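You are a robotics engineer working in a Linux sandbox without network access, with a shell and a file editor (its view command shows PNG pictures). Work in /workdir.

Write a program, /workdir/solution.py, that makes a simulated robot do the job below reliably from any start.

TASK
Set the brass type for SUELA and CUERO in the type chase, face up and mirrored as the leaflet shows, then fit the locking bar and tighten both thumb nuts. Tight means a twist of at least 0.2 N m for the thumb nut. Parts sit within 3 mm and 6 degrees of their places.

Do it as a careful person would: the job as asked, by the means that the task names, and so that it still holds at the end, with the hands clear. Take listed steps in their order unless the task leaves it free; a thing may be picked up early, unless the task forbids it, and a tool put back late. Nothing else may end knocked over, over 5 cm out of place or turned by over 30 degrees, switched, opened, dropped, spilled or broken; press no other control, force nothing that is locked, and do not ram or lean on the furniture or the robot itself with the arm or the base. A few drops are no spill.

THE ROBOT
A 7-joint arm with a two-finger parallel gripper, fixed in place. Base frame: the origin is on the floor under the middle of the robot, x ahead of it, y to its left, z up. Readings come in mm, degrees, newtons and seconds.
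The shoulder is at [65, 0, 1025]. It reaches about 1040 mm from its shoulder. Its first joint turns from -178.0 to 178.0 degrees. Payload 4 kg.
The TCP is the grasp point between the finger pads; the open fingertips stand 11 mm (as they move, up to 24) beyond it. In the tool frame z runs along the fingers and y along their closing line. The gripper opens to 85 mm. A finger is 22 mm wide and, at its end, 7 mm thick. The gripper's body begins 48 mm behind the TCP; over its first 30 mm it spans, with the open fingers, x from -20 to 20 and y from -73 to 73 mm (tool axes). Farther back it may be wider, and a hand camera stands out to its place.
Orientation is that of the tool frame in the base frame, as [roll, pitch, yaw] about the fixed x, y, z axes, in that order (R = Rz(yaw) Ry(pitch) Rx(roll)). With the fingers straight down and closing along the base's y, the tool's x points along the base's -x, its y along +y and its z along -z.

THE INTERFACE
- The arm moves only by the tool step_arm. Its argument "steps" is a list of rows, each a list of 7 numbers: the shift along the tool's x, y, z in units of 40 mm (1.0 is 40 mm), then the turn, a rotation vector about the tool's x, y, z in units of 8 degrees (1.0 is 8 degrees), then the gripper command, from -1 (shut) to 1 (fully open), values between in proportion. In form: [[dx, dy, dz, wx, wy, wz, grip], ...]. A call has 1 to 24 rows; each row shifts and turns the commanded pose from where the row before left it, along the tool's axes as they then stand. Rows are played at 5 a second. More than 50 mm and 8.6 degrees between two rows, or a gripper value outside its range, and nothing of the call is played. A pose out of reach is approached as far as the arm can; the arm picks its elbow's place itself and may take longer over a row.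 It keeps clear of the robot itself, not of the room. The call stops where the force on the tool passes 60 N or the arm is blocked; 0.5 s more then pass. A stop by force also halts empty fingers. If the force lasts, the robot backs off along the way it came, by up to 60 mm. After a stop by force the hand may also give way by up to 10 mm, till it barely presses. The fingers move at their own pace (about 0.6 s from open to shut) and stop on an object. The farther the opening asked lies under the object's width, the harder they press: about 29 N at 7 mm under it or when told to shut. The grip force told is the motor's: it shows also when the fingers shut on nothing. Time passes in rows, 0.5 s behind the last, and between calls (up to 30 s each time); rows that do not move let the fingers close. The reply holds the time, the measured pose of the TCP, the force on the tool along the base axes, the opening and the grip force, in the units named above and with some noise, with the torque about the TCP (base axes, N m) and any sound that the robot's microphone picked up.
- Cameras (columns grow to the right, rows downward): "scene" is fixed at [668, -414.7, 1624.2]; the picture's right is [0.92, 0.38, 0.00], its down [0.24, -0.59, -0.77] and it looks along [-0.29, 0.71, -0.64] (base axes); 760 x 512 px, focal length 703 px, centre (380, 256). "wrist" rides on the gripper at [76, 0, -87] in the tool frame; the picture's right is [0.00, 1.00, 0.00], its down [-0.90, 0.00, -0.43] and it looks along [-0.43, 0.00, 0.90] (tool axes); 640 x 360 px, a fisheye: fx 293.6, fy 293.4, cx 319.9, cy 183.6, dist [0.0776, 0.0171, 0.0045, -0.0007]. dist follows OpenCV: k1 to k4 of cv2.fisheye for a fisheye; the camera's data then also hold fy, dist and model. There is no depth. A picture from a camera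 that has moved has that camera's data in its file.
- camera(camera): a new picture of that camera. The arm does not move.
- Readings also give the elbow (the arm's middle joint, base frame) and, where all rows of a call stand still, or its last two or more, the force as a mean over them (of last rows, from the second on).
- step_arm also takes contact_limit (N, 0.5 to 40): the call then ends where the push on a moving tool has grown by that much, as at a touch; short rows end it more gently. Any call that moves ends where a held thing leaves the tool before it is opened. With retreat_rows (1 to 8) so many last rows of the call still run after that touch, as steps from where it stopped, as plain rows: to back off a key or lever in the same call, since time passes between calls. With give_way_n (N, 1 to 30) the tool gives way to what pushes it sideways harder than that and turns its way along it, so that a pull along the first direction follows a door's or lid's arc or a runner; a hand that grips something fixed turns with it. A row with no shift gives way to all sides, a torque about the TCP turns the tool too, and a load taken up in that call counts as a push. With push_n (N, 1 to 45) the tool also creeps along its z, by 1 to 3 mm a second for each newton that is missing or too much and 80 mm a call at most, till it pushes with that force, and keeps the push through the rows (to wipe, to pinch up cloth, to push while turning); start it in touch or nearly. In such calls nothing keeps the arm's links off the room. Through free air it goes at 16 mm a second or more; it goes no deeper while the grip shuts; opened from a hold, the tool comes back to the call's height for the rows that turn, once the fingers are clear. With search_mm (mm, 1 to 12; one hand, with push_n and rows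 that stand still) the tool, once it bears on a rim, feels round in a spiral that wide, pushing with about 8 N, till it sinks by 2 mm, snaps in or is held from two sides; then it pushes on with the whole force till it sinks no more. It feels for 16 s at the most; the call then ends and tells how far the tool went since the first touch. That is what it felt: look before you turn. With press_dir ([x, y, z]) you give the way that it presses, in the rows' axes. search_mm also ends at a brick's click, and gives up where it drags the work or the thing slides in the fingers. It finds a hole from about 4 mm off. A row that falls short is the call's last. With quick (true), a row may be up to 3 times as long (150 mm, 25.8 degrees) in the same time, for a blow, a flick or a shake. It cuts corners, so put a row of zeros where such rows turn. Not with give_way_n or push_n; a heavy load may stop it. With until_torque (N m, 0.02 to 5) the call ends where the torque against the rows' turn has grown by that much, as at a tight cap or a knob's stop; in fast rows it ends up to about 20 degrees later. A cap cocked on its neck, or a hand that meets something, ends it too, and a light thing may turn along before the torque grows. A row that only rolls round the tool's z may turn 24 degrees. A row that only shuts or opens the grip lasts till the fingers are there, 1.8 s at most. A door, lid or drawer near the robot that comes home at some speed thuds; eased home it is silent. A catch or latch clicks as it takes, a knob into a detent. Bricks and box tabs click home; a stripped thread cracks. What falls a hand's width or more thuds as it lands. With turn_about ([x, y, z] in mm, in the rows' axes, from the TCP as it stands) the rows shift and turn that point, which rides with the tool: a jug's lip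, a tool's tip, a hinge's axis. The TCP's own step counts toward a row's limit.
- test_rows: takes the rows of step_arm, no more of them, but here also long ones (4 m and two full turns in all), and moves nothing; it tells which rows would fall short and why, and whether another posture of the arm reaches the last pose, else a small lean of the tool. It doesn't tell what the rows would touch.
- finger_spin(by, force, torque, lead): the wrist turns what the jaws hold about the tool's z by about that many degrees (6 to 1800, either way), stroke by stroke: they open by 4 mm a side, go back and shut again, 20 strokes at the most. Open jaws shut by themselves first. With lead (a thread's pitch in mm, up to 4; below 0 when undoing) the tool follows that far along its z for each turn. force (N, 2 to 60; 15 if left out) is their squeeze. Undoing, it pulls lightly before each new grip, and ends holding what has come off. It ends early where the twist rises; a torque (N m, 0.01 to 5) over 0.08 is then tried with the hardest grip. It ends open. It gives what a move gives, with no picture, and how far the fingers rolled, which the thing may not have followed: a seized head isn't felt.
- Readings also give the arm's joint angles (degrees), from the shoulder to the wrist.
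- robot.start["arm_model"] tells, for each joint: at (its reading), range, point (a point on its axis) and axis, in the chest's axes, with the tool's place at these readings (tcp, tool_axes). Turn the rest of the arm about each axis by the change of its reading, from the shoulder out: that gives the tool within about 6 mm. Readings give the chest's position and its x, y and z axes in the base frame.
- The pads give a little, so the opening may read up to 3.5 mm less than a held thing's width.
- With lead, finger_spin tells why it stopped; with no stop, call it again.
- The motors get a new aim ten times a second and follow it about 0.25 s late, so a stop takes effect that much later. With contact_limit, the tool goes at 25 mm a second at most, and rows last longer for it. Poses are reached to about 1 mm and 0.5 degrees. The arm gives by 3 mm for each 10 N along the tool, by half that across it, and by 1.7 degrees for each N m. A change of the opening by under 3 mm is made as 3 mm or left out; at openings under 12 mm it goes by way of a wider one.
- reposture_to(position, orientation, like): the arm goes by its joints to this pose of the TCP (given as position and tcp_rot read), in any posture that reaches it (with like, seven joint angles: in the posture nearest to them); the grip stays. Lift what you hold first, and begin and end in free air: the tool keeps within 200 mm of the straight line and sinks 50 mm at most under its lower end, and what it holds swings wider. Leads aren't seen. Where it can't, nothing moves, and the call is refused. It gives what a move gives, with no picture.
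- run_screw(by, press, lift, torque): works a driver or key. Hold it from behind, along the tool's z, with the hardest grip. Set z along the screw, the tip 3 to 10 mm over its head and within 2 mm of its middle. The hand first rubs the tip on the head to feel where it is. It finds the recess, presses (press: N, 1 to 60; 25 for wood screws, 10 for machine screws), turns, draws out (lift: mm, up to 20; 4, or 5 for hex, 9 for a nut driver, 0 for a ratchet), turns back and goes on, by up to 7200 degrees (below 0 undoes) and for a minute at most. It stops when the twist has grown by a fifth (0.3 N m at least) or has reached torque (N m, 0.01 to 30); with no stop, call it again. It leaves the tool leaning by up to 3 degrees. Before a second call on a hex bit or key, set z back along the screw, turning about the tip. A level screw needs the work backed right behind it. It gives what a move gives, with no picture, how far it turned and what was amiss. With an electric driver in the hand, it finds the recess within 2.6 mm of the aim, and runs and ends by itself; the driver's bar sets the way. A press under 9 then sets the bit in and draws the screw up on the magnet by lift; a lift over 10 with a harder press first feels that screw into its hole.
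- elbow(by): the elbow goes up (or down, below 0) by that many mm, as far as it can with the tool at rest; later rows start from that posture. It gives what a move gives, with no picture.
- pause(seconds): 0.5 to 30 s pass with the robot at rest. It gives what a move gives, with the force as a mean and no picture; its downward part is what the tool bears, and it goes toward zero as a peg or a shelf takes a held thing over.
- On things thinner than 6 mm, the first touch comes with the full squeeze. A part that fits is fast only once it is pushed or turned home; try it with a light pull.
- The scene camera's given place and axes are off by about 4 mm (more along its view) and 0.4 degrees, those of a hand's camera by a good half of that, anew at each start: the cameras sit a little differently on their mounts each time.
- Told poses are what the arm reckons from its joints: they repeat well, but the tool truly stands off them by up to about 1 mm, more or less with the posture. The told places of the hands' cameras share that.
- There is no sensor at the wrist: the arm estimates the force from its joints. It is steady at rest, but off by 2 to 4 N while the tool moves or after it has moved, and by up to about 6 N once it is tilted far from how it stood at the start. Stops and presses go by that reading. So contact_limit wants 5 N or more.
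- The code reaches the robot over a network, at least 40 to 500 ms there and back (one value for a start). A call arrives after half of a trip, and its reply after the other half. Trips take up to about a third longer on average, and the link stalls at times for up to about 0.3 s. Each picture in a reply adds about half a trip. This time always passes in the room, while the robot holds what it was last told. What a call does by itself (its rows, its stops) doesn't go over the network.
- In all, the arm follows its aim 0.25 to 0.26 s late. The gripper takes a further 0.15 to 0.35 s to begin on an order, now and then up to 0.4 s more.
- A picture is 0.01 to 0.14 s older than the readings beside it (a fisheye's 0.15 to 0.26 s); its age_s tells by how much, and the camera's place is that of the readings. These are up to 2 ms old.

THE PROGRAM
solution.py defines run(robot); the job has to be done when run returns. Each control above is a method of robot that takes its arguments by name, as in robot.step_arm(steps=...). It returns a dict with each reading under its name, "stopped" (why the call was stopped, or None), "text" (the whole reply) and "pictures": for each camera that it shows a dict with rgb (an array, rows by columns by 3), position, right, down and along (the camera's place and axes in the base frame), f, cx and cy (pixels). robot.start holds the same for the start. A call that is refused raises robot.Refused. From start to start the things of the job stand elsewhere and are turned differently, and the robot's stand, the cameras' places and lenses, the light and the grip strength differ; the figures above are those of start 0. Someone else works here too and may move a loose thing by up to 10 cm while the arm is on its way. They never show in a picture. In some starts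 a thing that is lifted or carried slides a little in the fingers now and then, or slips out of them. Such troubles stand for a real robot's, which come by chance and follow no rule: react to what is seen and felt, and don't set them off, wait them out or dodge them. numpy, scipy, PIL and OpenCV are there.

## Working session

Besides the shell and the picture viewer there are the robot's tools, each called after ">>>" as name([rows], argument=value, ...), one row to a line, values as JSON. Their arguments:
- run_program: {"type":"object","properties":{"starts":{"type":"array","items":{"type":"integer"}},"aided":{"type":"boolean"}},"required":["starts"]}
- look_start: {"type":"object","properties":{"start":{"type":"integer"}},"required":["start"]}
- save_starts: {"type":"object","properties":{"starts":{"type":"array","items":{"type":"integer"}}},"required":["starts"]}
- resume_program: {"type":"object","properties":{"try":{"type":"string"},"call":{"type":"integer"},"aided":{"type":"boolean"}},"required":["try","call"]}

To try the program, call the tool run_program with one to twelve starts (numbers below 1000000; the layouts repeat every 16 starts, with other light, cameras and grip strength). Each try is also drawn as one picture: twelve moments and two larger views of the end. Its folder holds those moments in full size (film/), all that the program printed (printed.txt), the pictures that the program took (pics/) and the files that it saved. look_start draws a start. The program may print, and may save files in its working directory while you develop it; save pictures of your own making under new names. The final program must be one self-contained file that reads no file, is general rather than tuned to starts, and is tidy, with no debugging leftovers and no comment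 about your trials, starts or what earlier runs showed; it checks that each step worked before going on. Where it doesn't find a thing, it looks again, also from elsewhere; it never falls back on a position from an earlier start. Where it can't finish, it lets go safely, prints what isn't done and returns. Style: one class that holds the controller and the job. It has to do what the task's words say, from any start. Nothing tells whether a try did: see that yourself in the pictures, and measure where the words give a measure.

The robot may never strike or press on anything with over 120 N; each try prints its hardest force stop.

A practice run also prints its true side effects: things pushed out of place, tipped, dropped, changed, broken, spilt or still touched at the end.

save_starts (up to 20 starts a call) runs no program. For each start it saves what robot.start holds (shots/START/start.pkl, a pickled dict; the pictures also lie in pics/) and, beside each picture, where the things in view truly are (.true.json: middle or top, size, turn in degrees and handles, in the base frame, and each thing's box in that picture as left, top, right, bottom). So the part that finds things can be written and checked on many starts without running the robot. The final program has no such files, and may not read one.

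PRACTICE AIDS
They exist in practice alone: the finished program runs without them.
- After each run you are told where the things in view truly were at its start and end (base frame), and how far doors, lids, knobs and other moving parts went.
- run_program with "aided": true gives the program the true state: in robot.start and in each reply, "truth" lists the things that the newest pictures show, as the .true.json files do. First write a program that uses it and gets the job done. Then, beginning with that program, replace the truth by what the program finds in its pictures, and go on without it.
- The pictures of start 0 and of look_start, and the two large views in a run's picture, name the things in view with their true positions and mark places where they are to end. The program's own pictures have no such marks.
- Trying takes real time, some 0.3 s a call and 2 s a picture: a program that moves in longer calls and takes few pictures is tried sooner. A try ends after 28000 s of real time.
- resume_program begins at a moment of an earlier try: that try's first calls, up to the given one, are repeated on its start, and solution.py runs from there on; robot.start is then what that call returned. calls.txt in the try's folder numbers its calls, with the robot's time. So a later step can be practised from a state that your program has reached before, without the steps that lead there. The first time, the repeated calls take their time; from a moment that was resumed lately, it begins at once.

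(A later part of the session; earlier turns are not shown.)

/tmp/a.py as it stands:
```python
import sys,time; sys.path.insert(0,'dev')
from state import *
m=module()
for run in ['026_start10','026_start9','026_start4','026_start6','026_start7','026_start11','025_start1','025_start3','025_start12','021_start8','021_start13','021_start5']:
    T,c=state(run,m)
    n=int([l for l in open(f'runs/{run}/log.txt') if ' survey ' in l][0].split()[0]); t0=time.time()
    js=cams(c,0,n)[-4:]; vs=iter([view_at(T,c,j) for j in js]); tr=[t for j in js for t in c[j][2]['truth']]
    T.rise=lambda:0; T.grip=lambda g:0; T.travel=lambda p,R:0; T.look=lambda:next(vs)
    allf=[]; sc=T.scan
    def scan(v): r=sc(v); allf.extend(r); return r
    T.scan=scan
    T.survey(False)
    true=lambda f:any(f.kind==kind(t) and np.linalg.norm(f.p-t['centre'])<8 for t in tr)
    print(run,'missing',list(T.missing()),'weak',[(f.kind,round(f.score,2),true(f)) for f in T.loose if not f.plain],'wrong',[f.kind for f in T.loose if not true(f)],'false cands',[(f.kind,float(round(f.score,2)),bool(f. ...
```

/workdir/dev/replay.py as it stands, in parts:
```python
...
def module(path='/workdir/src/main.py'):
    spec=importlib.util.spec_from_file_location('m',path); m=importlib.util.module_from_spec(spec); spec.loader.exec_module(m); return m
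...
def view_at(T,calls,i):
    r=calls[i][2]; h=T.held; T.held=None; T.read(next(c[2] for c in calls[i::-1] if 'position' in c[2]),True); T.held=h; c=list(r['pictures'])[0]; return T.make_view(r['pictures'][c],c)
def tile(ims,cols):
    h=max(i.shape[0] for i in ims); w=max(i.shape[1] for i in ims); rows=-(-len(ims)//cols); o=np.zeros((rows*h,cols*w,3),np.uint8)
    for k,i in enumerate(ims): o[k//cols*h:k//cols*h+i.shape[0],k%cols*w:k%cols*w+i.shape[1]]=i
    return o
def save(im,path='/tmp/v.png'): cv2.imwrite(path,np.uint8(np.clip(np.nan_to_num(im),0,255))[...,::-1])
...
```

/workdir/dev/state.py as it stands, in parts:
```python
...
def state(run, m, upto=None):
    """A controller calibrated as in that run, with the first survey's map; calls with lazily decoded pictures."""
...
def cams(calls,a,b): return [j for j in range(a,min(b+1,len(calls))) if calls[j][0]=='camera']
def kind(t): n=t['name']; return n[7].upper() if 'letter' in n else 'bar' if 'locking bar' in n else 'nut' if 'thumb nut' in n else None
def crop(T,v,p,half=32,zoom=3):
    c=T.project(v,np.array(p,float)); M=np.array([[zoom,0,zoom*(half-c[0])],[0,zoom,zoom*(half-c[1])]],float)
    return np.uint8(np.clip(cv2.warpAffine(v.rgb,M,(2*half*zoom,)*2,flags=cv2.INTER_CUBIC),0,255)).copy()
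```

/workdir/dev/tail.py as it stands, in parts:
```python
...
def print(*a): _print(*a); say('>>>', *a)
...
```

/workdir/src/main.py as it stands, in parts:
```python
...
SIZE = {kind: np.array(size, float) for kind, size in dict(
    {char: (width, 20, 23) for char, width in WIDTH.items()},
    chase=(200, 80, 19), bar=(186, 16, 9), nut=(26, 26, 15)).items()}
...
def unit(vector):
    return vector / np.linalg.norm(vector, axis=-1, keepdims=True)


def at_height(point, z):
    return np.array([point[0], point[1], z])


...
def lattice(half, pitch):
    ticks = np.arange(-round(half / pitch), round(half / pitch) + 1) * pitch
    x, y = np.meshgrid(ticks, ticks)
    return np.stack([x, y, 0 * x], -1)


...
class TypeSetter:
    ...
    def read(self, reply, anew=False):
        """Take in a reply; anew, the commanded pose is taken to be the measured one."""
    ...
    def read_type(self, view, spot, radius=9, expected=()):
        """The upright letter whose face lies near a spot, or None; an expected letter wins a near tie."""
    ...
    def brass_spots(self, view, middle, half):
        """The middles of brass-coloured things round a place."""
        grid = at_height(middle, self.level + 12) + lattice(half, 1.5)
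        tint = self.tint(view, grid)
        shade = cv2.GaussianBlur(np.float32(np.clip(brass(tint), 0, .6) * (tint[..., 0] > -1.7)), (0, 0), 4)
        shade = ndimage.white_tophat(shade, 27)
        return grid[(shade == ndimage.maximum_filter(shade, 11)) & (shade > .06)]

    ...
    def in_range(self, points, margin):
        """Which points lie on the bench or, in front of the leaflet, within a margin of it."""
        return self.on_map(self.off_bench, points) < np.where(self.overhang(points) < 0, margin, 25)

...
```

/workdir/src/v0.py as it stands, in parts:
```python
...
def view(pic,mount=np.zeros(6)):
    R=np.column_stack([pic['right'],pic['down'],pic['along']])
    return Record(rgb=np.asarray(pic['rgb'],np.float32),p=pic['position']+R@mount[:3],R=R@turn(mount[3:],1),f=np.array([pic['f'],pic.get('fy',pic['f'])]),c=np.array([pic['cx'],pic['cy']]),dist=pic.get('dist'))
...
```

```bash
cd /workdir; sed -n 940,1404p src/main.py
```

```text
    @staticmethod
    def best_rest(kind, R):
        """For a thing with these axes in the hand: how near to upright it can be set down, and at which pitch."""
        rests = [(round(up @ R[:, 2]), np.degrees(np.arctan2(up[0], -up[2])))
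                 for axis, size in zip(R.T, SIZE[kind]) for up in (axis, -axis) if abs(up[1]) < .5 and size < 30]
        return max(((upright, pitch) for upright, pitch in rests if min(PITCHES) - 4 < pitch < max(PITCHES) + 4),
                   key=lambda rest: (rest[0], -abs(rest[1])), default=(-9, 0))

    def stances(self, thing):
        """The ways to set the hand square to a thing, with the cost of each."""
        size = SIZE[thing.kind]
        frames = [turn(Z, swing) for swing in range(0, 360, 15 if thing.kind == "nut" else 90)] + [*SIDES[[1, 3]]]
        for frame, pitch in itertools.product(frames, PITCHES):
            across, width = thing.R @ frame[:, 1], 26 if thing.kind == "nut" and not frame[2, 1].round() else abs(frame[:, 1]) @ size
            if abs(across[2]) > .6 or width > 30:
                continue
            down = unit(across[2] * across - Z)
            square = np.column_stack([np.cross(across, down), across, down]) @ turn(Y, pitch)
            held_R = square.T @ thing.R @ (frame if thing.kind == "nut" and width == 26 else np.eye(3))
            final = thing.stands and pitch == 0 and abs(held_R[1, 1]) > .9
            if final and thing.kind != "nut":
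                final = self.reachable(self.chase.p, self.chase.R @ held_R.T)
            cost = 30 * (not final) + 60 * (1 - self.best_rest(thing.kind, held_R)[0]) + .3 * abs(pitch) + 70 * abs(across[2])
            yield Record(square=square, held_R=held_R, width=width, final=final, cost=cost)

    def plan_grasp(self, thing):
        """The best grasp that the arm reaches and that keeps clear of other things.

        A final grasp is one in which the thing can go straight to the chase."""
        size, best = SIZE[thing.kind], Record(cost=np.inf)
        height, stride = abs(thing.R[2]) @ size, 22 if thing.kind == "bar" else 4.5
        variants = sorted((.2 * roll ** 2 + 3 * abs(steps) + 2.5 * lift, roll, steps, lift) for roll, steps, lift
                          in itertools.product((0, -4, 4, -8, 8), range(-2, 3), (0, 3, 6, 9, 12, 15)))
        for stance in sorted(self.stances(thing), key=lambda stance: stance.cost):
            for cost, roll, steps, lift in variants:
                if stance.cost + cost >= best.cost:
                    break
                R, final = stance.square @ turn(X, roll), stance.final and not steps and not lift
                corner = 11 * abs(R[2, 0]) + (stance.width / 2 + 13) * abs(R[2, 1])
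                middle, over_foot = thing.p, lift + (2 if thing.kind == "bar" else 4)
                if thing.kind == "bar":
                    middle, height = thing.p + steps * stride * thing.R[:, 0], abs(thing.R[2, 1:]) @ size[1:]
                elif final and thing.kind in WIDTH:
                    # The fingers stay over the pocket's rim, and behind the side that will meet the last letter set.
                    middle, over_foot = thing.p - thing.R[:, 0] * (12.5 - size[0] / 2), max(12 - corner, over_foot)
                else:
                    middle = thing.p + steps * stride * unit(at_height(R[:, 0], 0))
                if over_foot > height - 5:
                    continue
                p = middle + (over_foot + corner - height / 2) * Z - TIP * R[:, 2]
                cost += stance.cost + 30 * (stance.final and not final) + self.hand_cost(p, R, stance.width, thing)
                cost += 25 * sum(np.linalg.norm(p - old.p) < 12 and np.trace(R.T @ old.R) > 2.8 for old in self.missed)
                if cost < best.cost:
                    best = Record(p=p, R=R, held_R=stance.held_R, width=stance.width, final=final, cost=cost)
        return best

    def unlist(self, thing):
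        self.loose = [other for other in self.loose if other is not thing]

    def grasp_for(self, thing):
        grasp = self.plan_grasp(thing)
        if grasp.cost == np.inf:
            raise RuntimeError(f"{thing.kind} is out of reach")
        return grasp

    def pick(self, thing):
        """Look closely at a thing that stands on the bench, and take it."""
        for _ in range(3):
            grasp = self.grasp_for(thing)
            self.gap = grasp.width + 18
            self.travel(grasp.p - 55 * grasp.R[:, 2], grasp.R)
            seen = self.recognise(self.look(), thing, [thing])
            if not seen or seen.kind != thing.kind:
                self.unlist(thing)
                self.mirages.append(thing)
                raise RuntimeError(f"{thing.kind} is not where it was seen")
            if seen.kind in "SO" and seen.R[:, 0] @ thing.R[:, 0] < 0:
                seen.R = seen.R @ turn(Z, 180)
            seen.R = thing.R if seen.kind == "nut" else seen.R
            steady = np.linalg.norm(seen.p - thing.p) < 8 and seen.R[:, 0] @ thing.R[:, 0] > .98
            thing.p, thing.R = seen.p, seen.R
            if steady:
                return self.take(thing)
        raise RuntimeError(f"{thing.kind} does not keep its place")

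    def take(self, thing):
        """Shut the fingers on a thing whose pose has just been seen."""
        grasp = self.grasp_for(thing)
        self.unlist(thing)
        self.missed.append(grasp)
        self.gap, self.handled = grasp.width + 9, True
        self.travel(grasp.p + 28 * Z, grasp.R)
        if self.feel(grasp.p, step=3, limit=9) and np.linalg.norm(self.p - grasp.p) > (2.5 if thing.stands else 5):
            raise RuntimeError(f"the fingers met something on their way round {thing.kind}")
        self.grip(0)
        width = self.reply["opening"]
        if width < 5 or abs(width - grasp.width) > (2.5 if thing.stands else 7 if thing.kind == "nut" else 5):
            self.grip(max(width, grasp.width) + 9)
            raise RuntimeError(f"the fingers missed {thing.kind}")
        self.missed.pop()
        self.held = Record(kind=thing.kind, p=(thing.p - self.p) @ self.R * [1, 0, 1], R=grasp.held_R,
                           width=width, final=grasp.final)

    def hand_for(self, p, R):
        """The hand's pose that puts the held thing at a pose."""
        hand = R @ self.held.R.T
        return p - hand @ self.held.p, hand

    def let_go(self):
        width, self.held = self.held.width, None
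        self.grip(width + 6)
        self.rise()

    def park(self):
        """Put the held thing down, as near to upright as can be, on a bare spot where it is easy to take again."""
        self.rise()
        room = 2.5 * ndimage.distance_transform_edt(self.bare_bench(self.look("scene")))
        held, size, here = self.held, SIZE[self.held.kind], self.aim + self.aim_R @ self.held.p
        upright, pitch = self.best_rest(held.kind, held.R)
        # A bar that would stand on its edge is leant over so far that it settles on its broad side.
        leans = [turn(X, lean) for lean in ((38, -38) if held.kind == "bar" and not upright else (0,))]
        lying = hand_axes(bearing(self.aim_R[:, 0]), pitch) @ held.R
        options = []
        for p in (at_height(self.map_middle, self.level + abs(lying[2]) @ size / 2) + lattice(300, 20)).reshape(-1, 3):
            for extra in range(-100, 101, 25) if 340 < np.hypot(*(p - SHOULDER)[:2]) < 660 else ():
                R = turn(Z, bearing(p - SHOULDER) - bearing(here - SHOULDER) + extra) @ lying
                space = self.on_map(room, p + np.outer(np.linspace(-.5, .5, 7) * size[0], R[:, 0])).min()
                swing = self.wrist(*self.hand_for(p, R))[1] - self.wrist(self.aim, self.aim_R)[1]
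                if space > 20 and abs(swing) < 140:
                    cost = np.linalg.norm(p - here) + abs(extra) / 2 + 3 * max(0, self.overhang(p) + 100)
                    options.append((cost / 8 + 2 * max(0, 50 - space), Record(kind=held.kind, p=p, R=R, stands=upright == 1)))
        least, parked = np.inf, None
        for (cost, option), lean in itertools.product(sorted(options, key=lambda option: option[0])[:600], leans):
            pose = self.hand_for(option.p, option.R @ lean)
            cost += self.hand_cost(*pose, held.width)
            if cost < least - 15 and (cost := cost + self.plan_grasp(option).cost) < least:
                least, parked, (goal, hand) = cost, option, pose
        if not parked:
            raise RuntimeError(f"there is no room to put {held.kind} down")
        self.glide(at_height(goal, self.level + CARRY), hand)
        self.glide(goal + 30 * Z, step=12)
        self.feel(goal - 10 * Z, step=2)
        self.let_go()
        return parked

    def list_as_standing(self, thing):
        thing.stands, thing.sure, thing.plain, thing.clearness = True, True, True, np.inf
        self.loose.append(thing)

    def stand_up(self, thing):
        """Bring a part that lies anyhow to stand on the bench; tell whether one was there."""
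        self.unlist(thing)
        for turns in range(7):
            seen = self.examine(thing)
            if not seen:
                return turns > 0
            if seen.stands:
                self.list_as_standing(seen)
                return True
            self.take(seen)
            thing = self.park()
        raise RuntimeError(f"{thing.kind} could not be stood up")

    def take_stock(self):
        """Find all loose parts anew, stand up those that have fallen, and see that the set letters are in place."""
        before, self.loose, close = [thing for thing in self.loose if thing.sure], [], False
        for _ in range(8):
            views = self.survey(close)
            self.loose += [thing for thing in before if thing.kind in self.missing() and not self.among(thing, self.loose)]
            for thing in self.loose:
                thing.sure = thing.sure or thing.plain and not self.handled or self.among(thing, before)
                self.bench |= thing.sure & (abs((self.map_cells() - thing.p) @ thing.R) < SIZE[thing.kind] / 2 + 20).all(-1)
            doubtful = [thing for thing in self.loose if not thing.sure]
            for thing in doubtful:
                if not self.stand_up(thing):
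                    self.mirages.append(thing)
            if self.missing() and (self.handled or close) and any(map(self.stand_up, self.suspects(views))):
                continue
            if not self.review_rows():
                continue
            if not self.missing():
                return
            if close:
                break
            close = True
        raise RuntimeError("not found: " + ", ".join(self.missing().elements()))

    def fetch(self, kind):
        """Take a part in a grasp fit for the chase, by way of a nearer spot if need be."""
        things = [thing for thing in self.loose if thing.kind == kind]
        if not things:
            raise RuntimeError(f"no {kind} is known to be left")
        thing = min(things, key=lambda thing: self.plan_grasp(thing).cost)
        for _ in range(4):
            self.pick(thing)
            if self.held.final:
                return
            thing = self.park()
            self.list_as_standing(thing)
        raise RuntimeError(f"{kind} could not be taken upright")

    # ------------------------------------------------------------------ the job

    def held_for(self, x, y, bottom, swing=0):
        """The hand's pose with the held part at a place in the chase, its underside that far over the plate."""
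        middle = self.in_chase(x, y, bottom + SIZE[self.held.kind][2] / 2)
        return self.hand_for(middle, self.chase.R @ turn(Z, swing))

    def underside(self):
        """How far the held part's underside is over the plate."""
        return (self.p + self.R @ self.held.p)[2] - SIZE[self.held.kind][2] / 2 - self.in_chase(0, 0, 0)[2]

    def held_pose(self):
        return Record(kind=self.held.kind, p=self.p + self.R @ self.held.p, R=self.R @ self.held.R)

    def hover(self, x, y, swing=0):
        """Bring the held part over a place in the chase, and see where the chase is now."""
        for _ in range(3):
            self.travel(*self.held_for(x, y, 34, swing))
            view = self.look()
            if self.check_chase(view):
                return view
            self.locate_chase()
        raise RuntimeError("the chase is not where it was seen")

    def lower(self, x, y, rim, bottom, swing=0):
        """Lower the held part to just over a rim, aim anew and go on down; tell whether it touched."""
        p, R = self.held_for(x, y, rim + 1.5, swing)
        if self.feel(p, R):
            return True
        return self.feel(self.held_for(x, y, bottom, swing)[0] + at_height(p - self.p, 0), step=1.2)

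    def letters_in(self, row):
        return [part for part in self.fitted if part.row is row]

    def seated(self, view, part):
        """Whether a view shows a letter face up on its pocket's floor; notes its place along the row."""
        block = Record(kind=part.kind, p=self.chase.p + self.chase.R @ part.p, R=self.chase.R)
        for fit in self.fit_blocks(view, [block], face_only=True):
            x, y, _ = (fit.p - self.chase.p) @ self.chase.R
            leeway = 1.8 if len(self.letters_in(part.row)) == len(part.row.word) - 1 else 4
            if (fit.score > .7 and abs(y - part.row.y) < 2 and abs(x - part.packed) < leeway
                    and abs(turn_between(block.R, fit.R)[2]) < 6):
                part.p[0] = x
                return True
        return False

    def look_at_letter(self, part):
        """Whether a set letter is seated, as seen from either end of its row."""
        for R in self.along_rows(self.chase.p):
            self.rise()
            self.grip(50)
            self.travel(at_height(self.in_chase(part.packed, part.row.y, 0), self.level + CARRY) - 20 * R[:, 0], R)
            view = self.look()
            if self.check_chase(view) and self.seated(view, part):
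                return True
        return False

    def review_rows(self):
        """Tell whether the open end of each row is in order; a letter that is not counts as loose again."""
        ends = [] if any(part.kind == "bar" for part in self.fitted) else [self.letters_in(row)[-1:] for row in ROWS]
        unseated = [part for part in itertools.chain(*ends) if not self.look_at_letter(part)]
        self.fitted = [part for part in self.fitted if all(part is not other for other in unseated)]
        return not unseated

    def set_letter(self, row):
        """Set the next letter of a row: into the pocket, along it up to its neighbour, and down."""
        before = self.letters_in(row)
        char = row.word[len(before)]
        half, tops = WIDTH[char] / 2, SIZE[char][2] - POCKET_DEPTH
        end = before[-1].p[0] - WIDTH[before[-1].kind] / 2 if before else row.half
        packed = row.half - sum(WIDTH[part.kind] for part in before) - half
        entry = end - half - min(4, (end + row.half) / 2 - half)
        self.fetch(char)
        view = self.hover(entry - 5, row.y)
        fits = self.fit_blocks(view, [self.held_pose()], np.array([[*self.R[:, 0], 0, 0, 0]]))
        shift = (fits[0].p - self.held_pose().p) @ self.R[:, 0] if fits else np.inf
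        if abs(shift) > 4 or fits[0].score < .45:
            raise RuntimeError(f"{char} has shifted in the fingers")
        self.held.p[0] += shift
        sight = self.held.p - self.eye
        self.glide(*self.held_for(entry, row.y, tops + 10), step=6)
        for along, across in ((0, 0), (0, .6), (0, -.6), (.9, 0), (.9, .6), (.9, -.6), (-.9, 0), (0, 1.2), (0, -1.2)):
            if not self.lower(entry + along, row.y + across, 0, -POCKET_DEPTH - 7):
                raise RuntimeError(f"{char} touches nothing in its pocket")
            # The picture cannot tell a slide along its line of sight; the height of the touch can.
            surface = tops if self.underside() > tops - 2 else 0 if self.underside() > -1.5 else -POCKET_DEPTH
            slide = self.underside() - surface
            if 1 < abs(slide) < 6.5:
                self.held.p = self.held.p + slide * sight / sight[2]
            if surface < 0:
                break
            entry -= surface == tops
            self.glide(self.aim + 4 * Z, step=4)
        else:
            raise RuntimeError(f"{char} does not go into its pocket")
        place = entry + along
        if len(before) < len(row.word) - 1:
            place = packed
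            self.glide(self.aim + 1.5 * Z)
            self.feel(self.held_for(packed + .3, row.y + across, 1.2 - POCKET_DEPTH)[0], limit=12)
            self.feel(self.aim - 4 * Z, step=1, limit=5)
        part = Record(kind=char, row=row, packed=packed,
                      p=np.array([place, row.y, (SIZE["chase"][2] + SIZE[char][2]) / 2 - POCKET_DEPTH]))
        self.fitted.append(part)
        self.let_go()
        view = self.look()
        if not (self.check_chase(view) and self.seated(view, part) or self.look_at_letter(part)):
            self.fitted.pop()
            raise RuntimeError(f"{char} is not seated")

    def press_on(self, x, height):
        """How far over a height the shut fingers touch, on the line between the rows."""
        p = self.in_chase(x, 0, height + TIP)
        self.rise()
        self.grip(0)
        self.travel(p + 17 * Z, self.along_rows(p)[0])
        self.feel(p - 4 * Z)
        excess = self.p[2] - p[2]
        self.rise()
        return excess

    def fit_bar(self):
        """Thread the bar on both studs and let it down between the rows."""
        self.fetch("bar")
        way = self.along_rows(self.chase.p)[0][:, 0] @ self.chase.R[:, 0]
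        swing = 0 if self.held.R[0, 0] * way > 0 else 180
        view = self.hover(20 * way, 0, swing)
        slides = np.c_[self.R.T[[0, 2]], np.zeros((2, 3))]
        fit = self.fit_outline([view], self.held_pose(), (10, 6, 4, 2, 2), slides)
        if fit.score > .4:
            self.held.p = (fit.p - self.p) @ self.R
        lowest = SIZE["S"][2] - POCKET_DEPTH + 1 - (self.held.p[2] + SIZE["bar"][2] / 2 - TIP)
        self.glide(*self.held_for(0, 0, STUD_HEIGHT + 8, swing), step=6)
        for along, across in ((0, 0), (0, 1), (0, -1), (1, 0), (-1, 0), (2, 0), (-2, 0)):
            if not self.lower(along, across, STUD_HEIGHT, lowest, swing) or self.underside() < STUD_HEIGHT - 4:
                break
            self.glide(self.aim + 4 * Z, step=4)
        else:
            raise RuntimeError("the bar does not go onto its studs")
        self.let_go()
        if not any(max([abs(self.press_on(x, SIZE["bar"][2])) for x in (-58, 58)]) < 2 for _ in range(2)):
            raise RuntimeError("the bar does not lie on the plate")
        self.fitted.append(Record(kind="bar", row=None, p=(SIZE["chase"] + SIZE["bar"]) * Z / 2))

    def place_nut(self, x):
        """Put a thumb nut on a stud."""
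        self.fetch("nut")
        hand = self.along_rows(self.in_chase(x, 0, 0))[0]
        self.held.R = hand.T @ self.chase.R
        self.hover(x - 35 * hand[:, 0] @ self.chase.R[:, 0], 0)
        self.glide(*self.held_for(x, 0, STUD_HEIGHT + 12), step=12)
        self.lower(x, 0, STUD_HEIGHT, STUD_HEIGHT - 10)
        if self.underside() > STUD_HEIGHT - 3:
            self.play([(self.aim, self.aim_R)] * 3, push_n=8, search_mm=4)
        if self.underside() > STUD_HEIGHT - 2:
            raise RuntimeError("the nut does not go onto its stud")
        self.let_go()
        height = (SIZE["chase"][2] + SIZE["nut"][2]) / 2 + SIZE["bar"][2]
        self.fitted.append(Record(kind="nut", row=None, p=np.array([x, 0, height]), tight=False, tries=0))

    def stroke(self, p, R, degrees, step, twist):
        """Take the nut anew at a pose and turn it on; tell whether it resisted with a twist, and how far the hand went."""
        self.grip(38)
        self.roll(min(0, wrap(bearing(self.aim_R[:, 0]) - bearing(R[:, 0]) + 90) - 90))
        self.glide(p, R)
        self.grip(0)
        if abs(self.reply["opening"] - SIZE["nut"][0]) > 2.5:
            self.grip(38)
            raise RuntimeError("the fingers missed the nut")
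        resisted = self.roll(degrees, step, until_torque=twist)
        return resisted, wrap(bearing(R[:, 0]) - bearing(self.R[:, 0]))

    def screw_down(self, x, gap):
        """Turn a nut down by a gap and on till the hand stalls or slips; tell whether it then resists the twist."""
        p = self.in_chase(x, 0, SIZE["bar"][2] + COLLAR + .5 + TIP)
        self.grip(38)
        self.travel(p + 22 * Z, hand_axes(bearing(p - SHOULDER)))
        self.roll(-85)
        R = hand_axes(bearing(p - SHOULDER) + 85)
        if self.feel(p, R, step=3, limit=12) and self.p[2] > p[2] + 4:
            raise RuntimeError("the fingers met something on their way round the nut")
        left, stalls = 360 * (gap / THREAD + .8), 0
        while left > 0 and stalls < 3:
            _, turned = self.stroke(p, R, 170, 22, MOST_TWIST)
            left, stalls = left - turned, stalls + 1 if turned < 60 else 0
        # The arm's sense of twist is rough, so it is asked several times, each over more than a facet of the rim.
        proven = sum(self.stroke(p, R, 38, 3, TWIST)[0] for _ in range(5)) >= 3
        self.grip(38)
        return proven

    def tighten(self, nut):
        """Screw a nut down till it resists the twist asked for and is felt to sit on the bar."""
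        x, proven = nut.p[0], False
        nut.tries += 1
        R = self.along_rows(self.in_chase(x, 0, 0))[0]
        self.rise()
        self.grip(38)
        self.travel(at_height(self.in_chase(x, 0, 0), self.level + CARRY) - 35 * R[:, 0], R)
        if not self.check_chase(self.look()):
            self.locate_chase()
        for rounds_left in (3, 2, 1, 0):
            gap = self.press_on(x, SIZE["bar"][2] + SIZE["nut"][2])
            if not -1.3 < gap < 10:
                self.fitted = [part for part in self.fitted if part is not nut]
                raise RuntimeError("the nut is not on its stud")
            nut.tight = proven and gap < .8
            if nut.tight:
                return
            proven = rounds_left and self.screw_down(x, gap)
        raise RuntimeError("the nut does not get tight")

    def steps_left(self):
        """What is still to do, in its order: a name, a method and its arguments for each step."""
        steps = [(f"{char} of {row.word}", self.set_letter, row)
                 for row in ROWS for char in row.word[len(self.letters_in(row)):]]
        if all(part.kind != "bar" for part in self.fitted):
            steps.append(("the locking bar", self.fit_bar))
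        nuts = sorted((part for part in self.fitted if part.kind == "nut"), key=lambda nut: nut.tries)
        steps += [("a thumb nut", self.place_nut, x) for x in (STUD_X, -STUD_X) if all(nut.p[0] != x for nut in nuts)]
        return steps + [("tightening a thumb nut", self.tighten, nut) for nut in nuts if not nut.tight]

    def free_hand(self):
        """Put down whatever is held and get clear of the bench."""
        for _ in range(3):
            try:
                if self.held:
                    self.list_as_standing(self.park()) if self.held.final else self.park()
                return self.rise()
            except (RuntimeError, self.robot.Refused) as trouble:
                print(f"While freeing the hand: {trouble}")

    def work(self):
        """Go through the steps; after any trouble, free the hand and take stock before going on."""
        measured, in_order, fewest, failures = False, False, np.inf, 0
        while self.steps_left() and failures < 7:
            try:
                if not measured:
                    self.find_chase()
                    self.calibrate()
                    measured = True
                elif not in_order:
                    self.locate_chase()
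                if not in_order:
                    self.take_stock()
                    in_order = True
                _, step, *arguments = self.steps_left()[0]
                step(*arguments)
            except (RuntimeError, self.robot.Refused) as trouble:
                print(f"Trouble: {trouble}")
                in_order, failures = False, failures + 1
                self.free_hand()
            if len(self.steps_left()) < fewest:
                fewest, failures = len(self.steps_left()), 0
        try:
            self.glide(self.within_reach(at_height(self.aim, max(self.aim[2], self.level + 200))))
        except (RuntimeError, self.robot.Refused) as trouble:
            print(f"While drawing back: {trouble}")
        left = [step[0] for step in self.steps_left()]
        print("Not done: " + ", ".join(left) if left else "The job is done.")


def run(robot):
    TypeSetter(robot).work()
```

```bash
cd /workdir; diff dev/main_v026.py src/main.py; cat dev/state.py; cat dev/replay.py; cat dev/tail.py; cat dev/lg.sh
```

```text
41d40
< BRASS = (-.5, 1.5, -1)      # weights of log red, green and blue that set brass off from steel, wood and bench
75a75,80
> def brass(tint):
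>     """How brass-like log colours are: about 0.5 for brass, 0.2 for wood, 0 for grey or green."""
>     red, green, blue = np.moveaxis(tint, -1, 0)
>     return green - blue - np.maximum(.5 * (red - green), 1.2 * (green - red))
> 
> 
569,571c574,576
<         yellow = np.clip(tint[..., 1] - tint[..., 2], 0, .4) * (tint[..., 0] - tint[..., 1] < .4) * (tint[..., 0] > -1.7)
<         yellow = cv2.GaussianBlur(np.float32(yellow), (0, 0), 4)
<         return grid[(yellow == ndimage.maximum_filter(yellow, 11)) & (yellow > .08)]
---
>         shade = cv2.GaussianBlur(np.float32(np.clip(brass(tint), 0, .6) * (tint[..., 0] > -1.7)), (0, 0), 4)
>         shade = ndimage.white_tophat(shade, 27)
>         return grid[(shade == ndimage.maximum_filter(shade, 11)) & (shade > .06)]
611,614c616,619
<         logs = np.log(cv2.GaussianBlur(view.rgb, (0, 0), .7) + 12)
<         colour = logs @ np.float32({"nut": [-1 / 3] * 3, "bar": [0] * 3}.get(kind, BRASS))
<         layers = []
<         for layer, scale, power in ((colour, .08, 1), (logs.mean(2), .04, 2)):
---
>         tint = np.log((cv2.GaussianBlur(view.rgb, (0, 0), .7) + 12) / (self.white[view.name] + 12))
>         light, layers = tint.mean(2), []
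>         colour = brass(tint) if kind in WIDTH else -light * (kind == "nut")
>         for layer, scale, power in ((colour, .08, 1), (light, .04, 2)):
663c668
<         fit = Record(kind=kind, p=p[best], R=R[best], score=score[best])
---
>         fit = Record(kind=kind, p=p[best], R=R[best], score=score[best], stands=False)
675c680
<                 shades.append(np.mean(np.log((colours[seen] + 6) / (self.white[view.name] + 6)) @ BRASS))
---
>                 shades.append(brass(np.log((colours[seen] + 6) / (self.white[view.name] + 6))).mean())
790a796,799
>     def in_range(self, points, margin):
>         """Which points lie on the bench or, in front of the leaflet, within a margin of it."""
>         return self.on_map(self.off_bench, points) < np.where(self.overhang(points) < 0, margin, 25)
> 
792c801
<         """The parts that seem to stand on the bench in a view from above."""
---
>         """The parts that seem to stand about in a view from above; the plain ones show well and are on the bench."""
796,799c805,807
<             if unit(view.p - spot)[2] > .65 and self.on_map(self.off_bench, spot)[0] < 25:
<                 block = self.read_type(view, spot + (view.p - spot) * 11 / (view.p - spot)[2])
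<                 found += [block] if block and block.score > .85 else []
<         for kind, count, least in (("bar", 3, .6), ("nut", 5, .6)):
---
>             if unit(view.p - spot)[2] > .65 and self.in_range(spot, 130):
>                 found += filter(None, [self.read_type(view, spot + (view.p - spot) * 11 / (view.p - spot)[2])])
>         for kind, count in (("bar", 3), ("nut", 5)):
802c810
<             found += [fit for fit in fits if fit.score > least]
---
>             found += [fit for fit in fits if fit.score > .5]
803a812
>             thing.plain = thing.score > (.85 if thing.kind in WIDTH else .6) and self.in_range(thing.p, 25)[0]
805,806c814
<         return [thing for thing in found
<                 if self.on_map(self.off_bench, thing.p)[0] < 25 and not self.among(thing, self.mirages)
---
>         return [thing for thing in found if self.in_range(thing.p, 130) and not self.among(thing, self.mirages)
829,831c837,840
<         for thing in sorted(found, key=lambda thing: -thing.clearness):
<             if all(np.linalg.norm(thing.p - other.p) > (60 if thing.kind == other.kind == "bar" else 14)
<                    for other in self.loose):
---
>         for thing in sorted(found, key=lambda thing: (not thing.plain, -thing.clearness)):
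>             apart = all(np.linalg.norm(thing.p - other.p) > (60 if thing.kind == other.kind == "bar" else 14)
>                         for other in self.loose)
>             if apart and (thing.plain or thing.kind in self.missing()):
844c853
<         places, found = places[self.on_map(self.off_bench, places) < 10], []
---
>         places, found = places[self.in_range(places, 60)], []
861a871,885
>     def recognise(self, view, thing, expected=()):
>         """What a close view shows at a standing thing's place, or None."""
>         if thing.kind in WIDTH:
>             return self.read_type(view, thing.p + SIZE[thing.kind][2] / 2 * Z, 12, expected)
>         fit = self.fit_outline([view], thing, (12, 8, 4, 2, 2))
>         return fit if fit.score > .5 else None
> 
>     def confirm(self, views, thing, least):
>         """The standing part that so many views agree on near a thing's place, or None."""
>         readings = sorted(filter(None, (self.recognise(view, thing) for view in views)), key=lambda seen: -seen.score)
>         for seen in readings:
>             if sum(other.kind == seen.kind and np.linalg.norm(other.p - seen.p) < 2 for other in readings) >= least:
>                 return Record(kind=seen.kind, p=seen.p, R=seen.R, stands=True)
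>         return None
> 
870a895,896
>         if thing.stands and (standing := self.confirm(views, thing, 3)):
>             return standing
888,891d913
<         if fit.stands and fit.kind in WIDTH:
<             readings = [self.read_type(view, fit.p + SIZE[fit.kind][2] / 2 * Z, 5) for view in views]
<             best = max(filter(None, readings), key=lambda block: block.score, default=None)
<             return best and Record(kind=best.kind, p=best.p, R=best.R, stands=True)
894c916
<         return fit
---
>         return self.confirm(views, fit, 1) if fit.stands and fit.kind in WIDTH else fit
975,981d996
<     def recognise(self, view, thing):
<         """What a close view shows at a standing thing's place, or None."""
<         if thing.kind in WIDTH:
<             return self.read_type(view, thing.p + SIZE[thing.kind][2] / 2 * Z, 12, [thing])
<         fit = self.fit_outline([view], thing, (12, 8, 4, 2, 2))
<         return fit if fit.score > .5 else None
< 
997c1012
<             seen = self.recognise(self.look(), thing)
---
>             seen = self.recognise(self.look(), thing, [thing])
1072c1087
<         thing.stands, thing.sure, thing.clearness = True, True, np.inf
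---
>         thing.stands, thing.sure, thing.plain, thing.clearness = True, True, True, np.inf
1096c1111
<                 thing.sure = thing.sure or not self.handled or self.among(thing, before)
---
>                 thing.sure = thing.sure or thing.plain and not self.handled or self.among(thing, before)
import sys; sys.path.insert(0,'/workdir/dev')
from replay import *
import os
def state(run, m, upto=None):
    """A controller calibrated as in that run, with the first survey's map; calls with lazily decoded pictures."""
    calls=light(run)
    class Lazy(dict):
        def __getitem__(s,k):
            v=dict.__getitem__(s,k); return cv2.imdecode(v,1) if k=='rgb' else v
    for n,k,r in calls:
        if r.get('pictures'): r['pictures']={c:Lazy(v) for c,v in r['pictures'].items()}
    cache=f'/tmp/st_{run}.pkl'
    if not os.path.exists(cache):
        m0=module(sorted(glob.glob(f'/workdir/runs/{run}*'))[0]+'/solution.py'); T=m0.TypeSetter(Fake(calls)); T.find_chase(); T.calibrate(); i=T.robot.i
        idx=[j for j in range(i+1,len(calls)) if calls[j][0]=='camera'][:4]
        for j in idx: T.map_bench(view_at(T,calls,j))
        pickle.dump({k:getattr(T,k,150) for k in 'mount level chase white bench off_bench map_middle back depth'.split()},open(cache,'wb'))
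    T=m.TypeSetter(Fake(calls)); T.__dict__.update(pickle.load(open(cache,'rb'))); return T,calls
def cams(calls,a,b): return [j for j in range(a,min(b+1,len(calls))) if calls[j][0]=='camera']
def kind(t): n=t['name']; return n[7].upper() if 'letter' in n else 'bar' if 'locking bar' in n else 'nut' if 'thumb nut' in n else None
def crop(T,v,p,half=32,zoom=3):
    c=T.project(v,np.array(p,float)); M=np.array([[zoom,0,zoom*(half-c[0])],[0,zoom,zoom*(half-c[1])]],float)
    return np.uint8(np.clip(cv2.warpAffine(v.rgb,M,(2*half*zoom,)*2,flags=cv2.INTER_CUBIC),0,255)).copy()
import pickle, cv2, numpy as np, importlib.util, sys, glob
np.set_printoptions(suppress=True, precision=2, linewidth=220)
def load(run):
    run=sorted(glob.glob(f'/workdir/runs/{run}*'))[0] if not run.startswith('/') else run
    out=[]
    with open(run+'/calls.pkl','rb') as f:
        while True:
            try: n,k,r=pickle.load(f)
            except EOFError: break
            if r.get('pictures'): r['pictures']={c:{**v,'rgb':cv2.imdecode(v['rgb'],1)} for c,v in r['pictures'].items()}
            out.append((n,k,r))
    return out
def module(path='/workdir/src/main.py'):
    spec=importlib.util.spec_from_file_location('m',path); m=importlib.util.module_from_spec(spec); spec.loader.exec_module(m); return m
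class Stop(BaseException): pass
class Fake:
    class Refused(Exception): pass
    def __init__(s,calls,until=10**9): s.calls=calls; s.start=calls[0][2]; s.i=0; s.until=until
    n=property(lambda s:s.i)
    truth=property(lambda s:next((c[2]['truth'] for c in s.calls[s.i::-1] if c[2].get('truth')),None))
    def __getattr__(s,name):
        def call(**kw):
            if s.i>=s.until or s.i+1>=len(s.calls): raise Stop()
            n,k,r=s.calls[s.i+1]
            if n!=name:
                if name=='reposture_to': raise s.Refused('replayed refusal')
                raise Stop(f'diverged at {s.i+1}: {n} vs {name}')
            s.i+=1
            return r
        return call
def replay(run,until,path=None):
    import os
    d=sorted(glob.glob(f'/workdir/runs/{run}*'))[0]; calls=load(d); m=module(path or d+'/solution.py')
    T=m.TypeSetter(Fake(calls,until))
    try: T.work()
    except Stop as e: print('stop',T.robot.i,e)
    return m,T,calls
def view_at(T,calls,i):
    r=calls[i][2]; h=T.held; T.held=None; T.read(next(c[2] for c in calls[i::-1] if 'position' in c[2]),True); T.held=h; c=list(r['pictures'])[0]; return T.make_view(r['pictures'][c],c)
def tile(ims,cols):
    h=max(i.shape[0] for i in ims); w=max(i.shape[1] for i in ims); rows=-(-len(ims)//cols); o=np.zeros((rows*h,cols*w,3),np.uint8)
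    for k,i in enumerate(ims): o[k//cols*h:k//cols*h+i.shape[0],k%cols*w:k%cols*w+i.shape[1]]=i
    return o
def save(im,path='/tmp/v.png'): cv2.imwrite(path,np.uint8(np.clip(np.nan_to_num(im),0,255))[...,::-1])
def light(run):
    out=[]
    with open(sorted(glob.glob(f'/workdir/runs/{run}*'))[0]+'/calls.pkl','rb') as f:
        while True:
            try: out.append(pickle.load(f))
            except EOFError: return out
def pic(calls,i):
    v=list(calls[i][2]['pictures'].values())[0]['rgb']; return v if v.ndim==3 else cv2.imdecode(v,1)
def show(calls,a,b):
    for i in range(a,b):
        n,k,r=calls[i]; print(i,r.get('t'),n,{a:(b if a!='steps' else len(b)) for a,b in k.items() if a not in('position','orientation','like')},r.get('position'),r.get('tcp_rot'),'F',r.get('force'),'M',r.get('wrist_torque'),r.get('opening'),r.get('finger_force'),(r.get('stopped') or '')[:70])


# ---- development only
import pickle as _pk, time as _time
np.set_printoptions(suppress=True, precision=2, linewidth=220)
_log = open('log.txt', 'w')
import builtins as _b
_print = _b.print
def say(*a): _print(*a, file=_log, flush=True)
class _Rec:
    def __init__(s, robot):
        s._r = robot; s.start = robot.start; s.Refused = robot.Refused; s.f = open('calls.pkl', 'wb'); s.n = 0; s.truth = robot.start.get('truth'); s.keep('start', {}, robot.start)
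    def keep(s, name, kw, rep):
        r = dict(rep)
        if r.get('pictures'): r['pictures'] = {k: {**v, 'rgb': cv2.imencode('.png', v['rgb'])[1]} for k, v in r['pictures'].items()}
        _pk.dump((name, kw, r), s.f); s.f.flush()
        if r.get('truth'): s.truth = r['truth']
    def __getattr__(s, name):
        def call(**kw):
            rep = getattr(s._r, name)(**kw); s.n += 1; s.keep(name, kw, rep)
            if (rep.get('stopped') and 'as much as was asked' not in rep['stopped'] and 'torque grew' not in rep['stopped']) or 'out of reach' in rep['text'] or name == 'finger_spin' or 'search_mm' in kw or 'sound' in rep['text'] or 'heard' in rep['text']:
                say(f'   !{s.n} {name}', rep.get('position'), rep.get('opening'), ' | '.join(l for l in rep['text'].split('chest axes')[-1].split('\n')[1:] if l)[:260])
            return rep
        return call
def _kind(t): n = t['name']; return n[7].upper() if 'letter' in n else 'bar' if 'bar' in n else 'nut' if 'nut' in n else None
def _fmt(T, x):
    if isinstance(x, Record) and hasattr(x, 'kind') and hasattr(x, 'R'):
        o = f"{x.kind}{x.p} y{bearing(x.R[:, 0]):.1f}" + (f" s{x.score:.2f}" if hasattr(x, 'score') else '')
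        tt = [t for t in getattr(T.robot, 'truth', None) or [] if _kind(t) == x.kind]
        if tt:
            t = min(tt, key=lambda t: np.linalg.norm(x.p - t['centre'])); o += f" (err {np.round(x.p - t['centre'], 1)} {wrap(bearing(x.R[:, 0]) - t.get('yaw', 0)):.0f})"
        return o
    if isinstance(x, Record): return ''
    if isinstance(x, (tuple, list)): return ' '.join(_fmt(T, y) for y in x)
    if isinstance(x, (float, np.floating)): return f'{x:.2f}'
    return str(x)
def _trace(name, after):
    if not hasattr(TypeSetter, name): return
    f = getattr(TypeSetter, name)
    def g(T, *a, **k):
        r = f(T, *a, **k); say(f"{getattr(T.robot, 'n', 0)} t{T.reply['t']:.0f} {name}", after(T, a, r)); return r
    g.__name__ = name; setattr(TypeSetter, name, g)
_trace('calibrate', lambda T, a, r: f"{_fmt(T, T.chase)} level {T.level:.1f} mount {T.mount}")
_trace('survey', lambda T, a, r: ' '.join(f'{t.kind}{t.clearness:.2f}' for t in T.loose) + f" missing {list(T.missing().elements())}")
_trace('suspects', lambda T, a, r: _fmt(T, r))
_trace('examine', lambda T, a, r: _fmt(T, r) + (f" stands {r.stands} z {r.R[:, 2]}" if r else ''))
_trace('recognise', lambda T, a, r: _fmt(T, r))
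_trace('take', lambda T, a, r: f"held {T.held.p} final {T.held.final} lean {T.R[:, 2]} open {T.reply['opening']} F {T.reply['finger_force']} J {np.round(T.reply['joint angles'])}")
_trace('park', lambda T, a, r: _fmt(T, r) + f" z {r.R[:, 2]} lean {T.R[:, 2]} J {np.round(T.reply['joint angles'])}")
_trace('check_chase', lambda T, a, r: f"{r} {_fmt(T, T.chase)}")
def _inhand(T):
    tt = [t for t in T.robot.truth or [] if T.held and _kind(t) == T.held.kind]
    if not tt: return ''
    t = min(tt, key=lambda t: np.linalg.norm(T.p - t['centre'])); return f" TRUE slide {np.round((t['centre'] - T.p) @ T.R - T.held.p, 1)} tilt {t.get('tilt')}"
_trace('hover', lambda T, a, r: _inhand(T))
_trace('lower', lambda T, a, r: f"{_fmt(T, a)} -> {r} at {(T.p + T.R @ T.held.p - T.chase.p) @ T.chase.R} held {T.held.p} under {T.underside():.1f} F {T.reply['force']}")
def _nut(T):
    tt = [t for t in T.robot.truth or [] if _kind(t) == 'nut']
    if not tt: return ''
    t = min(tt, key=lambda t: np.linalg.norm(T.p - t['centre'])); return f"nut {t['centre']} {t['yaw']}"
_trace('stroke', lambda T, a, r: f"{a[2]} {r[0]} {r[1]:.0f} {_nut(T)} F {T.reply['force']} J {np.round(T.reply['joint angles'])}")
_trace('press_on', lambda T, a, r: _fmt(T, r))
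_fb = TypeSetter.fit_blocks
def _fit_blocks(T, *a, **k): T._last = _fb(T, *a, **k); return T._last
TypeSetter.fit_blocks = _fit_blocks
_trace('seated', lambda T, a, r: f"{a[1].kind} {r} packed {a[1].packed:.1f} " + ' '.join(f"{(f.p - T.chase.p) @ T.chase.R} yaw {turn_between(T.chase.R, f.R)[2]:.1f} s{f.score:.2f}" for f in T._last))
_trace('review_rows', lambda T, a, r: r)
_trace('set_letter', lambda T, a, r: f"===== {T.fitted[-1].kind} {T.fitted[-1].p}")
def print(*a): _print(*a); say('>>>', *a)
def run(robot):
    TypeSetter(_Rec(robot)).work()
#!/bin/sh
grep -v -E "hover|check_chase|lower|set_letter|seated . True|recognise|take held.*final True|review_rows True" /workdir/runs/$1/log.txt | cut -c1-${2:-250}
```

```bash
cd /workdir; cat > /tmp/c.py <<'E'
import sys,time; sys.path.insert(0,'dev')
from state import *
m=module()
ims=[]
for run,want in [('025_start1','E'),('025_start3','U')]:
    T,c=state(run,m)
    n=int([l for l in open(f'runs/{run}/log.txt') if ' survey ' in l][0].split()[0])
    js=cams(c,0,n)[-4:]
    for j in js:
        v=view_at(T,c,j)
        middle=v.p + v.R[:, 2] * (T.level - v.p[2]) / v.R[2, 2]
        spots=T.brass_spots(v,middle,380)
        for t in c[j][2]['truth']:
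            if kind(t)==want:
                p=np.array(t['centre']); d=np.linalg.norm((spots-p)[:,:2],axis=1); s=spots[d.argmin()]
                r=T.read_type(v, s + (v.p - s) * 11 / (v.p - s)[2])
                r2=T.read_type(v, p+[0,0,11.5])
                print(run,j,p,'spot dist',round(d.min(),1),'steep',round(m.unit(v.p-p)[2],2),'range',T.in_range(p,130),T.in_range(p,25),r and (r.kind,round(r.score,2)),r2 and (r2.kind,round(r2.score,2)))
                ims.append(crop(T,v,p))
save(tile(ims,6))
E
python3 /tmp/c.py
```

```text
025_start1 34 [468. 617. 752.] spot dist 142.2 steep 0.81 range [ True] [ True] ('C', np.float64(0.93)) None
025_start1 34 [298. 333. 752.] spot dist 215.4 steep 0.76 range [ True] [ True] ('O', np.float64(0.88)) None
025_start1 37 [468. 617. 752.] spot dist 2.5 steep 0.89 range [ True] [ True] ('E', np.float64(0.95)) ('E', np.float64(0.95))
025_start1 37 [298. 333. 752.] spot dist 10.0 steep 0.86 range [ True] [ True] None None
025_start1 40 [468. 617. 752.] spot dist 6.1 steep 0.8 range [ True] [ True] None ('E', np.float64(0.95))
025_start1 40 [298. 333. 752.] spot dist 4.7 steep 0.85 range [ True] [ True] None ('E', np.float64(0.94))
025_start1 43 [468. 617. 752.] spot dist 5.3 steep 0.64 range [ True] [ True] ('E', np.float64(0.93)) ('E', np.float64(0.91))
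025_start1 43 [298. 333. 752.] spot dist 213.5 steep 0.71 range [ True] [ True] ('U', np.float64(0.95)) None
025_start3 34 [287. 255. 752.] spot dist 256.4 steep 0.69 range [ True] [ True] ('S', np.float64(0.93)) None
025_start3 34 [796. 230. 752.] spot dist 7.5 steep 0.84 range [ True] [ True] ('O', np.float64(0.72)) ('U', np.float64(0.95))
025_start3 37 [287. 255. 752.] spot dist 141.3 steep 0.82 range [ True] [ True] ('R', np.float64(0.95)) None
025_start3 37 [796. 230. 752.] spot dist 120.2 steep 0.69 range [ True] [ True] None None
025_start3 40 [287. 255. 752.] spot dist 3.2 steep 0.85 range [ True] [ True] ('U', np.float64(0.97)) ('U', np.float64(0.97))
025_start3 40 [796. 230. 752.] spot dist 3.8 steep 0.55 range [ True] [ True] None ('U', np.float64(0.95))
025_start3 43 [287. 255. 752.] spot dist 4.5 steep 0.73 range [ True] [ True] None ('L', np.float64(0.78))
025_start3 43 [796. 230. 752.] spot dist 169.2 steep 0.45 range [ True] [ True] ('T', np.float64(0.89)) None
```

View /tmp/v.png

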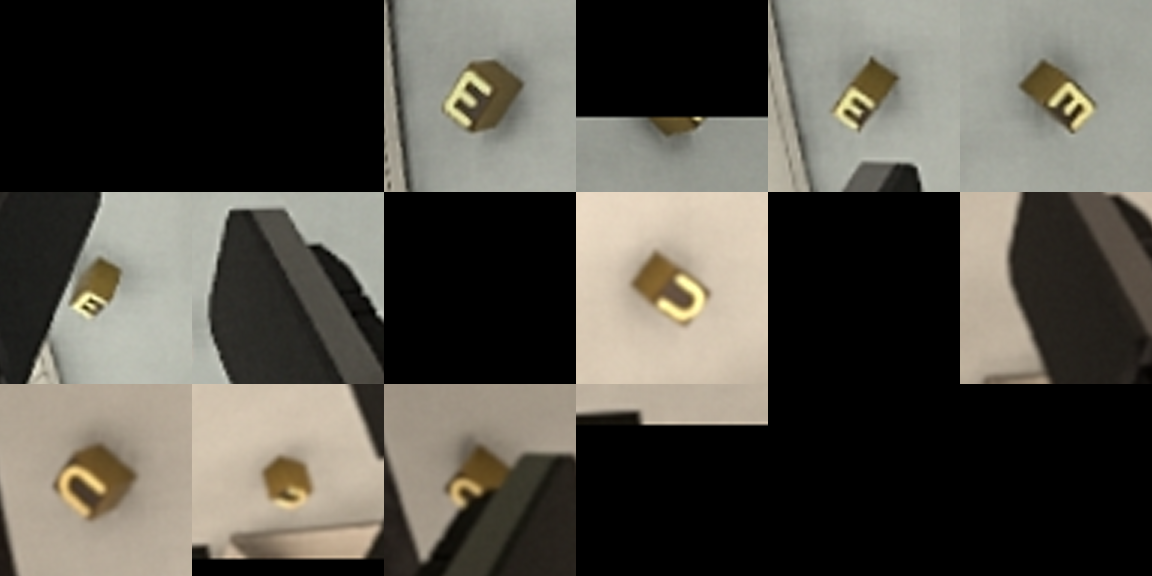

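```bash
cd /workdir; cat > /tmp/c.py <<'E'
import sys,time; sys.path.insert(0,'dev')
from state import *
m=module()
rows=[]
for run in ['026_start10','026_start9','026_start4','026_start6','026_start7','026_start11','025_start1','025_start3','025_start12','021_start8','021_start13','021_start5']:
    T,c=state(run,m)
    n=int([l for l in open(f'runs/{run}/log.txt') if ' survey ' in l][0].split()[0])
    js=cams(c,0,n)[-4:]; loc=[]
    for j in js:
        v=view_at(T,c,j)
        middle=v.p + v.R[:, 2] * (T.level - v.p[2]) / v.R[2, 2]
        spots=T.brass_spots(v,middle,380)
        for t in c[j][2]['truth']:
            if kind(t) in m.WIDTH:
                p=np.array(t['centre']); d=np.linalg.norm((spots-p)[:,:2],axis=1); s=spots[d.argmin()]
                if d.min()<15 and m.unit(v.p-p)[2]>.65:
                    u=(v.p-s)/(v.p-s)[2]; u=u[:2]
                    loc.append([((p-s)[:2]@u)/(u@u),*[np.linalg.norm((s-p)[:2]+k*u) for k in (-4,-2,0,2,4,11)]])
    loc=np.array(loc); print(run,len(loc),np.median(loc,0),loc.max(0)); rows+=list(loc)
rows=np.array(rows); print(np.percentile(rows,[50,90,97],axis=0))
E
python3 /tmp/c.py
```

```text
026_start10 23 [-6.22  2.19  3.1   3.41  4.49  5.67  9.42] [25.01  5.91  7.37  9.04 10.83 12.68 19.41]
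026_start9 21 [-5.88  2.05  2.88  3.92  4.34  5.21  8.28] [14.92  5.86  6.74  7.64  8.54 10.6  18.11]
026_start4 22 [-3.74  1.45  2.3   3.27  4.58  5.68  9.47] [16.64  5.7   6.62  7.56  8.54  9.52 17.33]
026_start6 25 [-3.86  2.14  1.95  2.57  3.77  5.23  9.09] [12.81  9.61 10.54 11.52 12.54 13.59 18.76]
026_start7 22 [-6.68  2.35  2.79  3.65  4.57  5.51  8.81] [51.77  5.22  6.19  7.88  9.79 11.7  18.4 ]
026_start11 24 [-4.68  2.18  2.39  2.95  4.06  5.29  9.25] [21.45  4.34  5.18  6.41  8.36 10.31 17.22]
025_start1 25 [-6.98  2.83  3.76  4.69  5.48  6.35  9.37] [35.31 10.38 10.14 10.04 10.6  12.75 20.34]
025_start3 24 [-4.38  1.65  1.64  2.56  3.69  4.9   8.11] [ 0.17  8.38  8.68  8.98  9.28  9.98 15.44]
025_start12 25 [-6.93  2.67  2.98  3.51  4.3   5.45  8.39] [21.67  7.09  8.56 10.04 11.53 13.02 18.24]
021_start8 23 [-3.02  1.78  1.66  2.25  3.28  4.48  9.04] [ 9.76  6.72  7.24  7.76  8.29  8.88 16.42]
021_start13 23 [-4.67  2.36  2.31  3.07  3.85  4.64  8.04] [ 4.28  4.65  6.31  7.96  9.62 11.28 17.58]
021_start5 20 [-7.85  2.8   3.89  4.8   5.94  7.38 10.49] [ 3.1   7.31  7.14  7.18  8.13  9.72 15.44]
[[-4.9   2.25  2.61  3.24  4.34  5.45  9.16]
 [ 3.34  4.37  5.34  6.85  8.15  9.52 15.44]
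 [14.59  5.88  6.64  7.79  9.23 11.   17.64]]
```

```bash
cd /workdir; python3 - <<'E'
import re
s=open('src/main.py').read()
s=s.replace('''        """The middles of brass-coloured things round a place."""
        grid = at_height(middle, self.level + 12) + lattice(half, 1.5)''','''        """The faces of the brass-coloured blocks that may stand round a place."""
        grid = at_height(middle, self.level + 7) + lattice(half, 1.5)''')
s=s.replace('''        return grid[(shade == ndimage.maximum_filter(shade, 11)) & (shade > .06)]''','''        return grid[(shade == ndimage.maximum_filter(shade, 11)) & (shade > .06)] + (SIZE["S"][2] - 7) * Z''')
s=s.replace('''            if unit(view.p - spot)[2] > .65 and self.in_range(spot, 130):
                found += filter(None, [self.read_type(view, spot + (view.p - spot) * 11 / (view.p - spot)[2])])''','''            if unit(view.p - spot)[2] > .62 and self.in_range(spot, 130):
                found += filter(None, [self.read_type(view, spot)])''')
open('src/main.py','w').write(s)
E
grep -n brass_spots src/main.py; time python3 /tmp/a.py
```

```text
570:    def brass_spots(self, view, middle, half):
804:        for spot in self.brass_spots(view, middle, 380):
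026_start10 missing [] weak [('L', np.float64(0.74), True)] wrong [] false cands [] 13s
026_start9 missing [] weak [] wrong [] false cands [('bar', 0.51, False)] 12s
026_start4 missing [] weak [] wrong [] false cands [] 12s
026_start6 missing [] weak [] wrong [] false cands [('bar', 0.55, False), ('bar', 0.52, False)] 17s
026_start7 missing [] weak [] wrong [] false cands [('nut', 0.56, False)] 16s
026_start11 missing [] weak [] wrong [] false cands [] 17s
025_start1 missing [] weak [] wrong [] false cands [('bar', 0.51, False), ('nut', 0.61, True)] 17s
025_start3 missing [] weak [] wrong [] false cands [] 17s
025_start12 missing [] weak [] wrong [] false cands [('nut', 0.53, False)] 15s
021_start8 missing ['E', 'bar'] weak [] wrong [] false cands [] 17s
021_start13 missing [] weak [] wrong [] false cands [] 15s
021_start5 missing [] weak [] wrong [] false cands [] 21s
real	3m10.495s
user	3m6.761s
sys	0m1.299s
```

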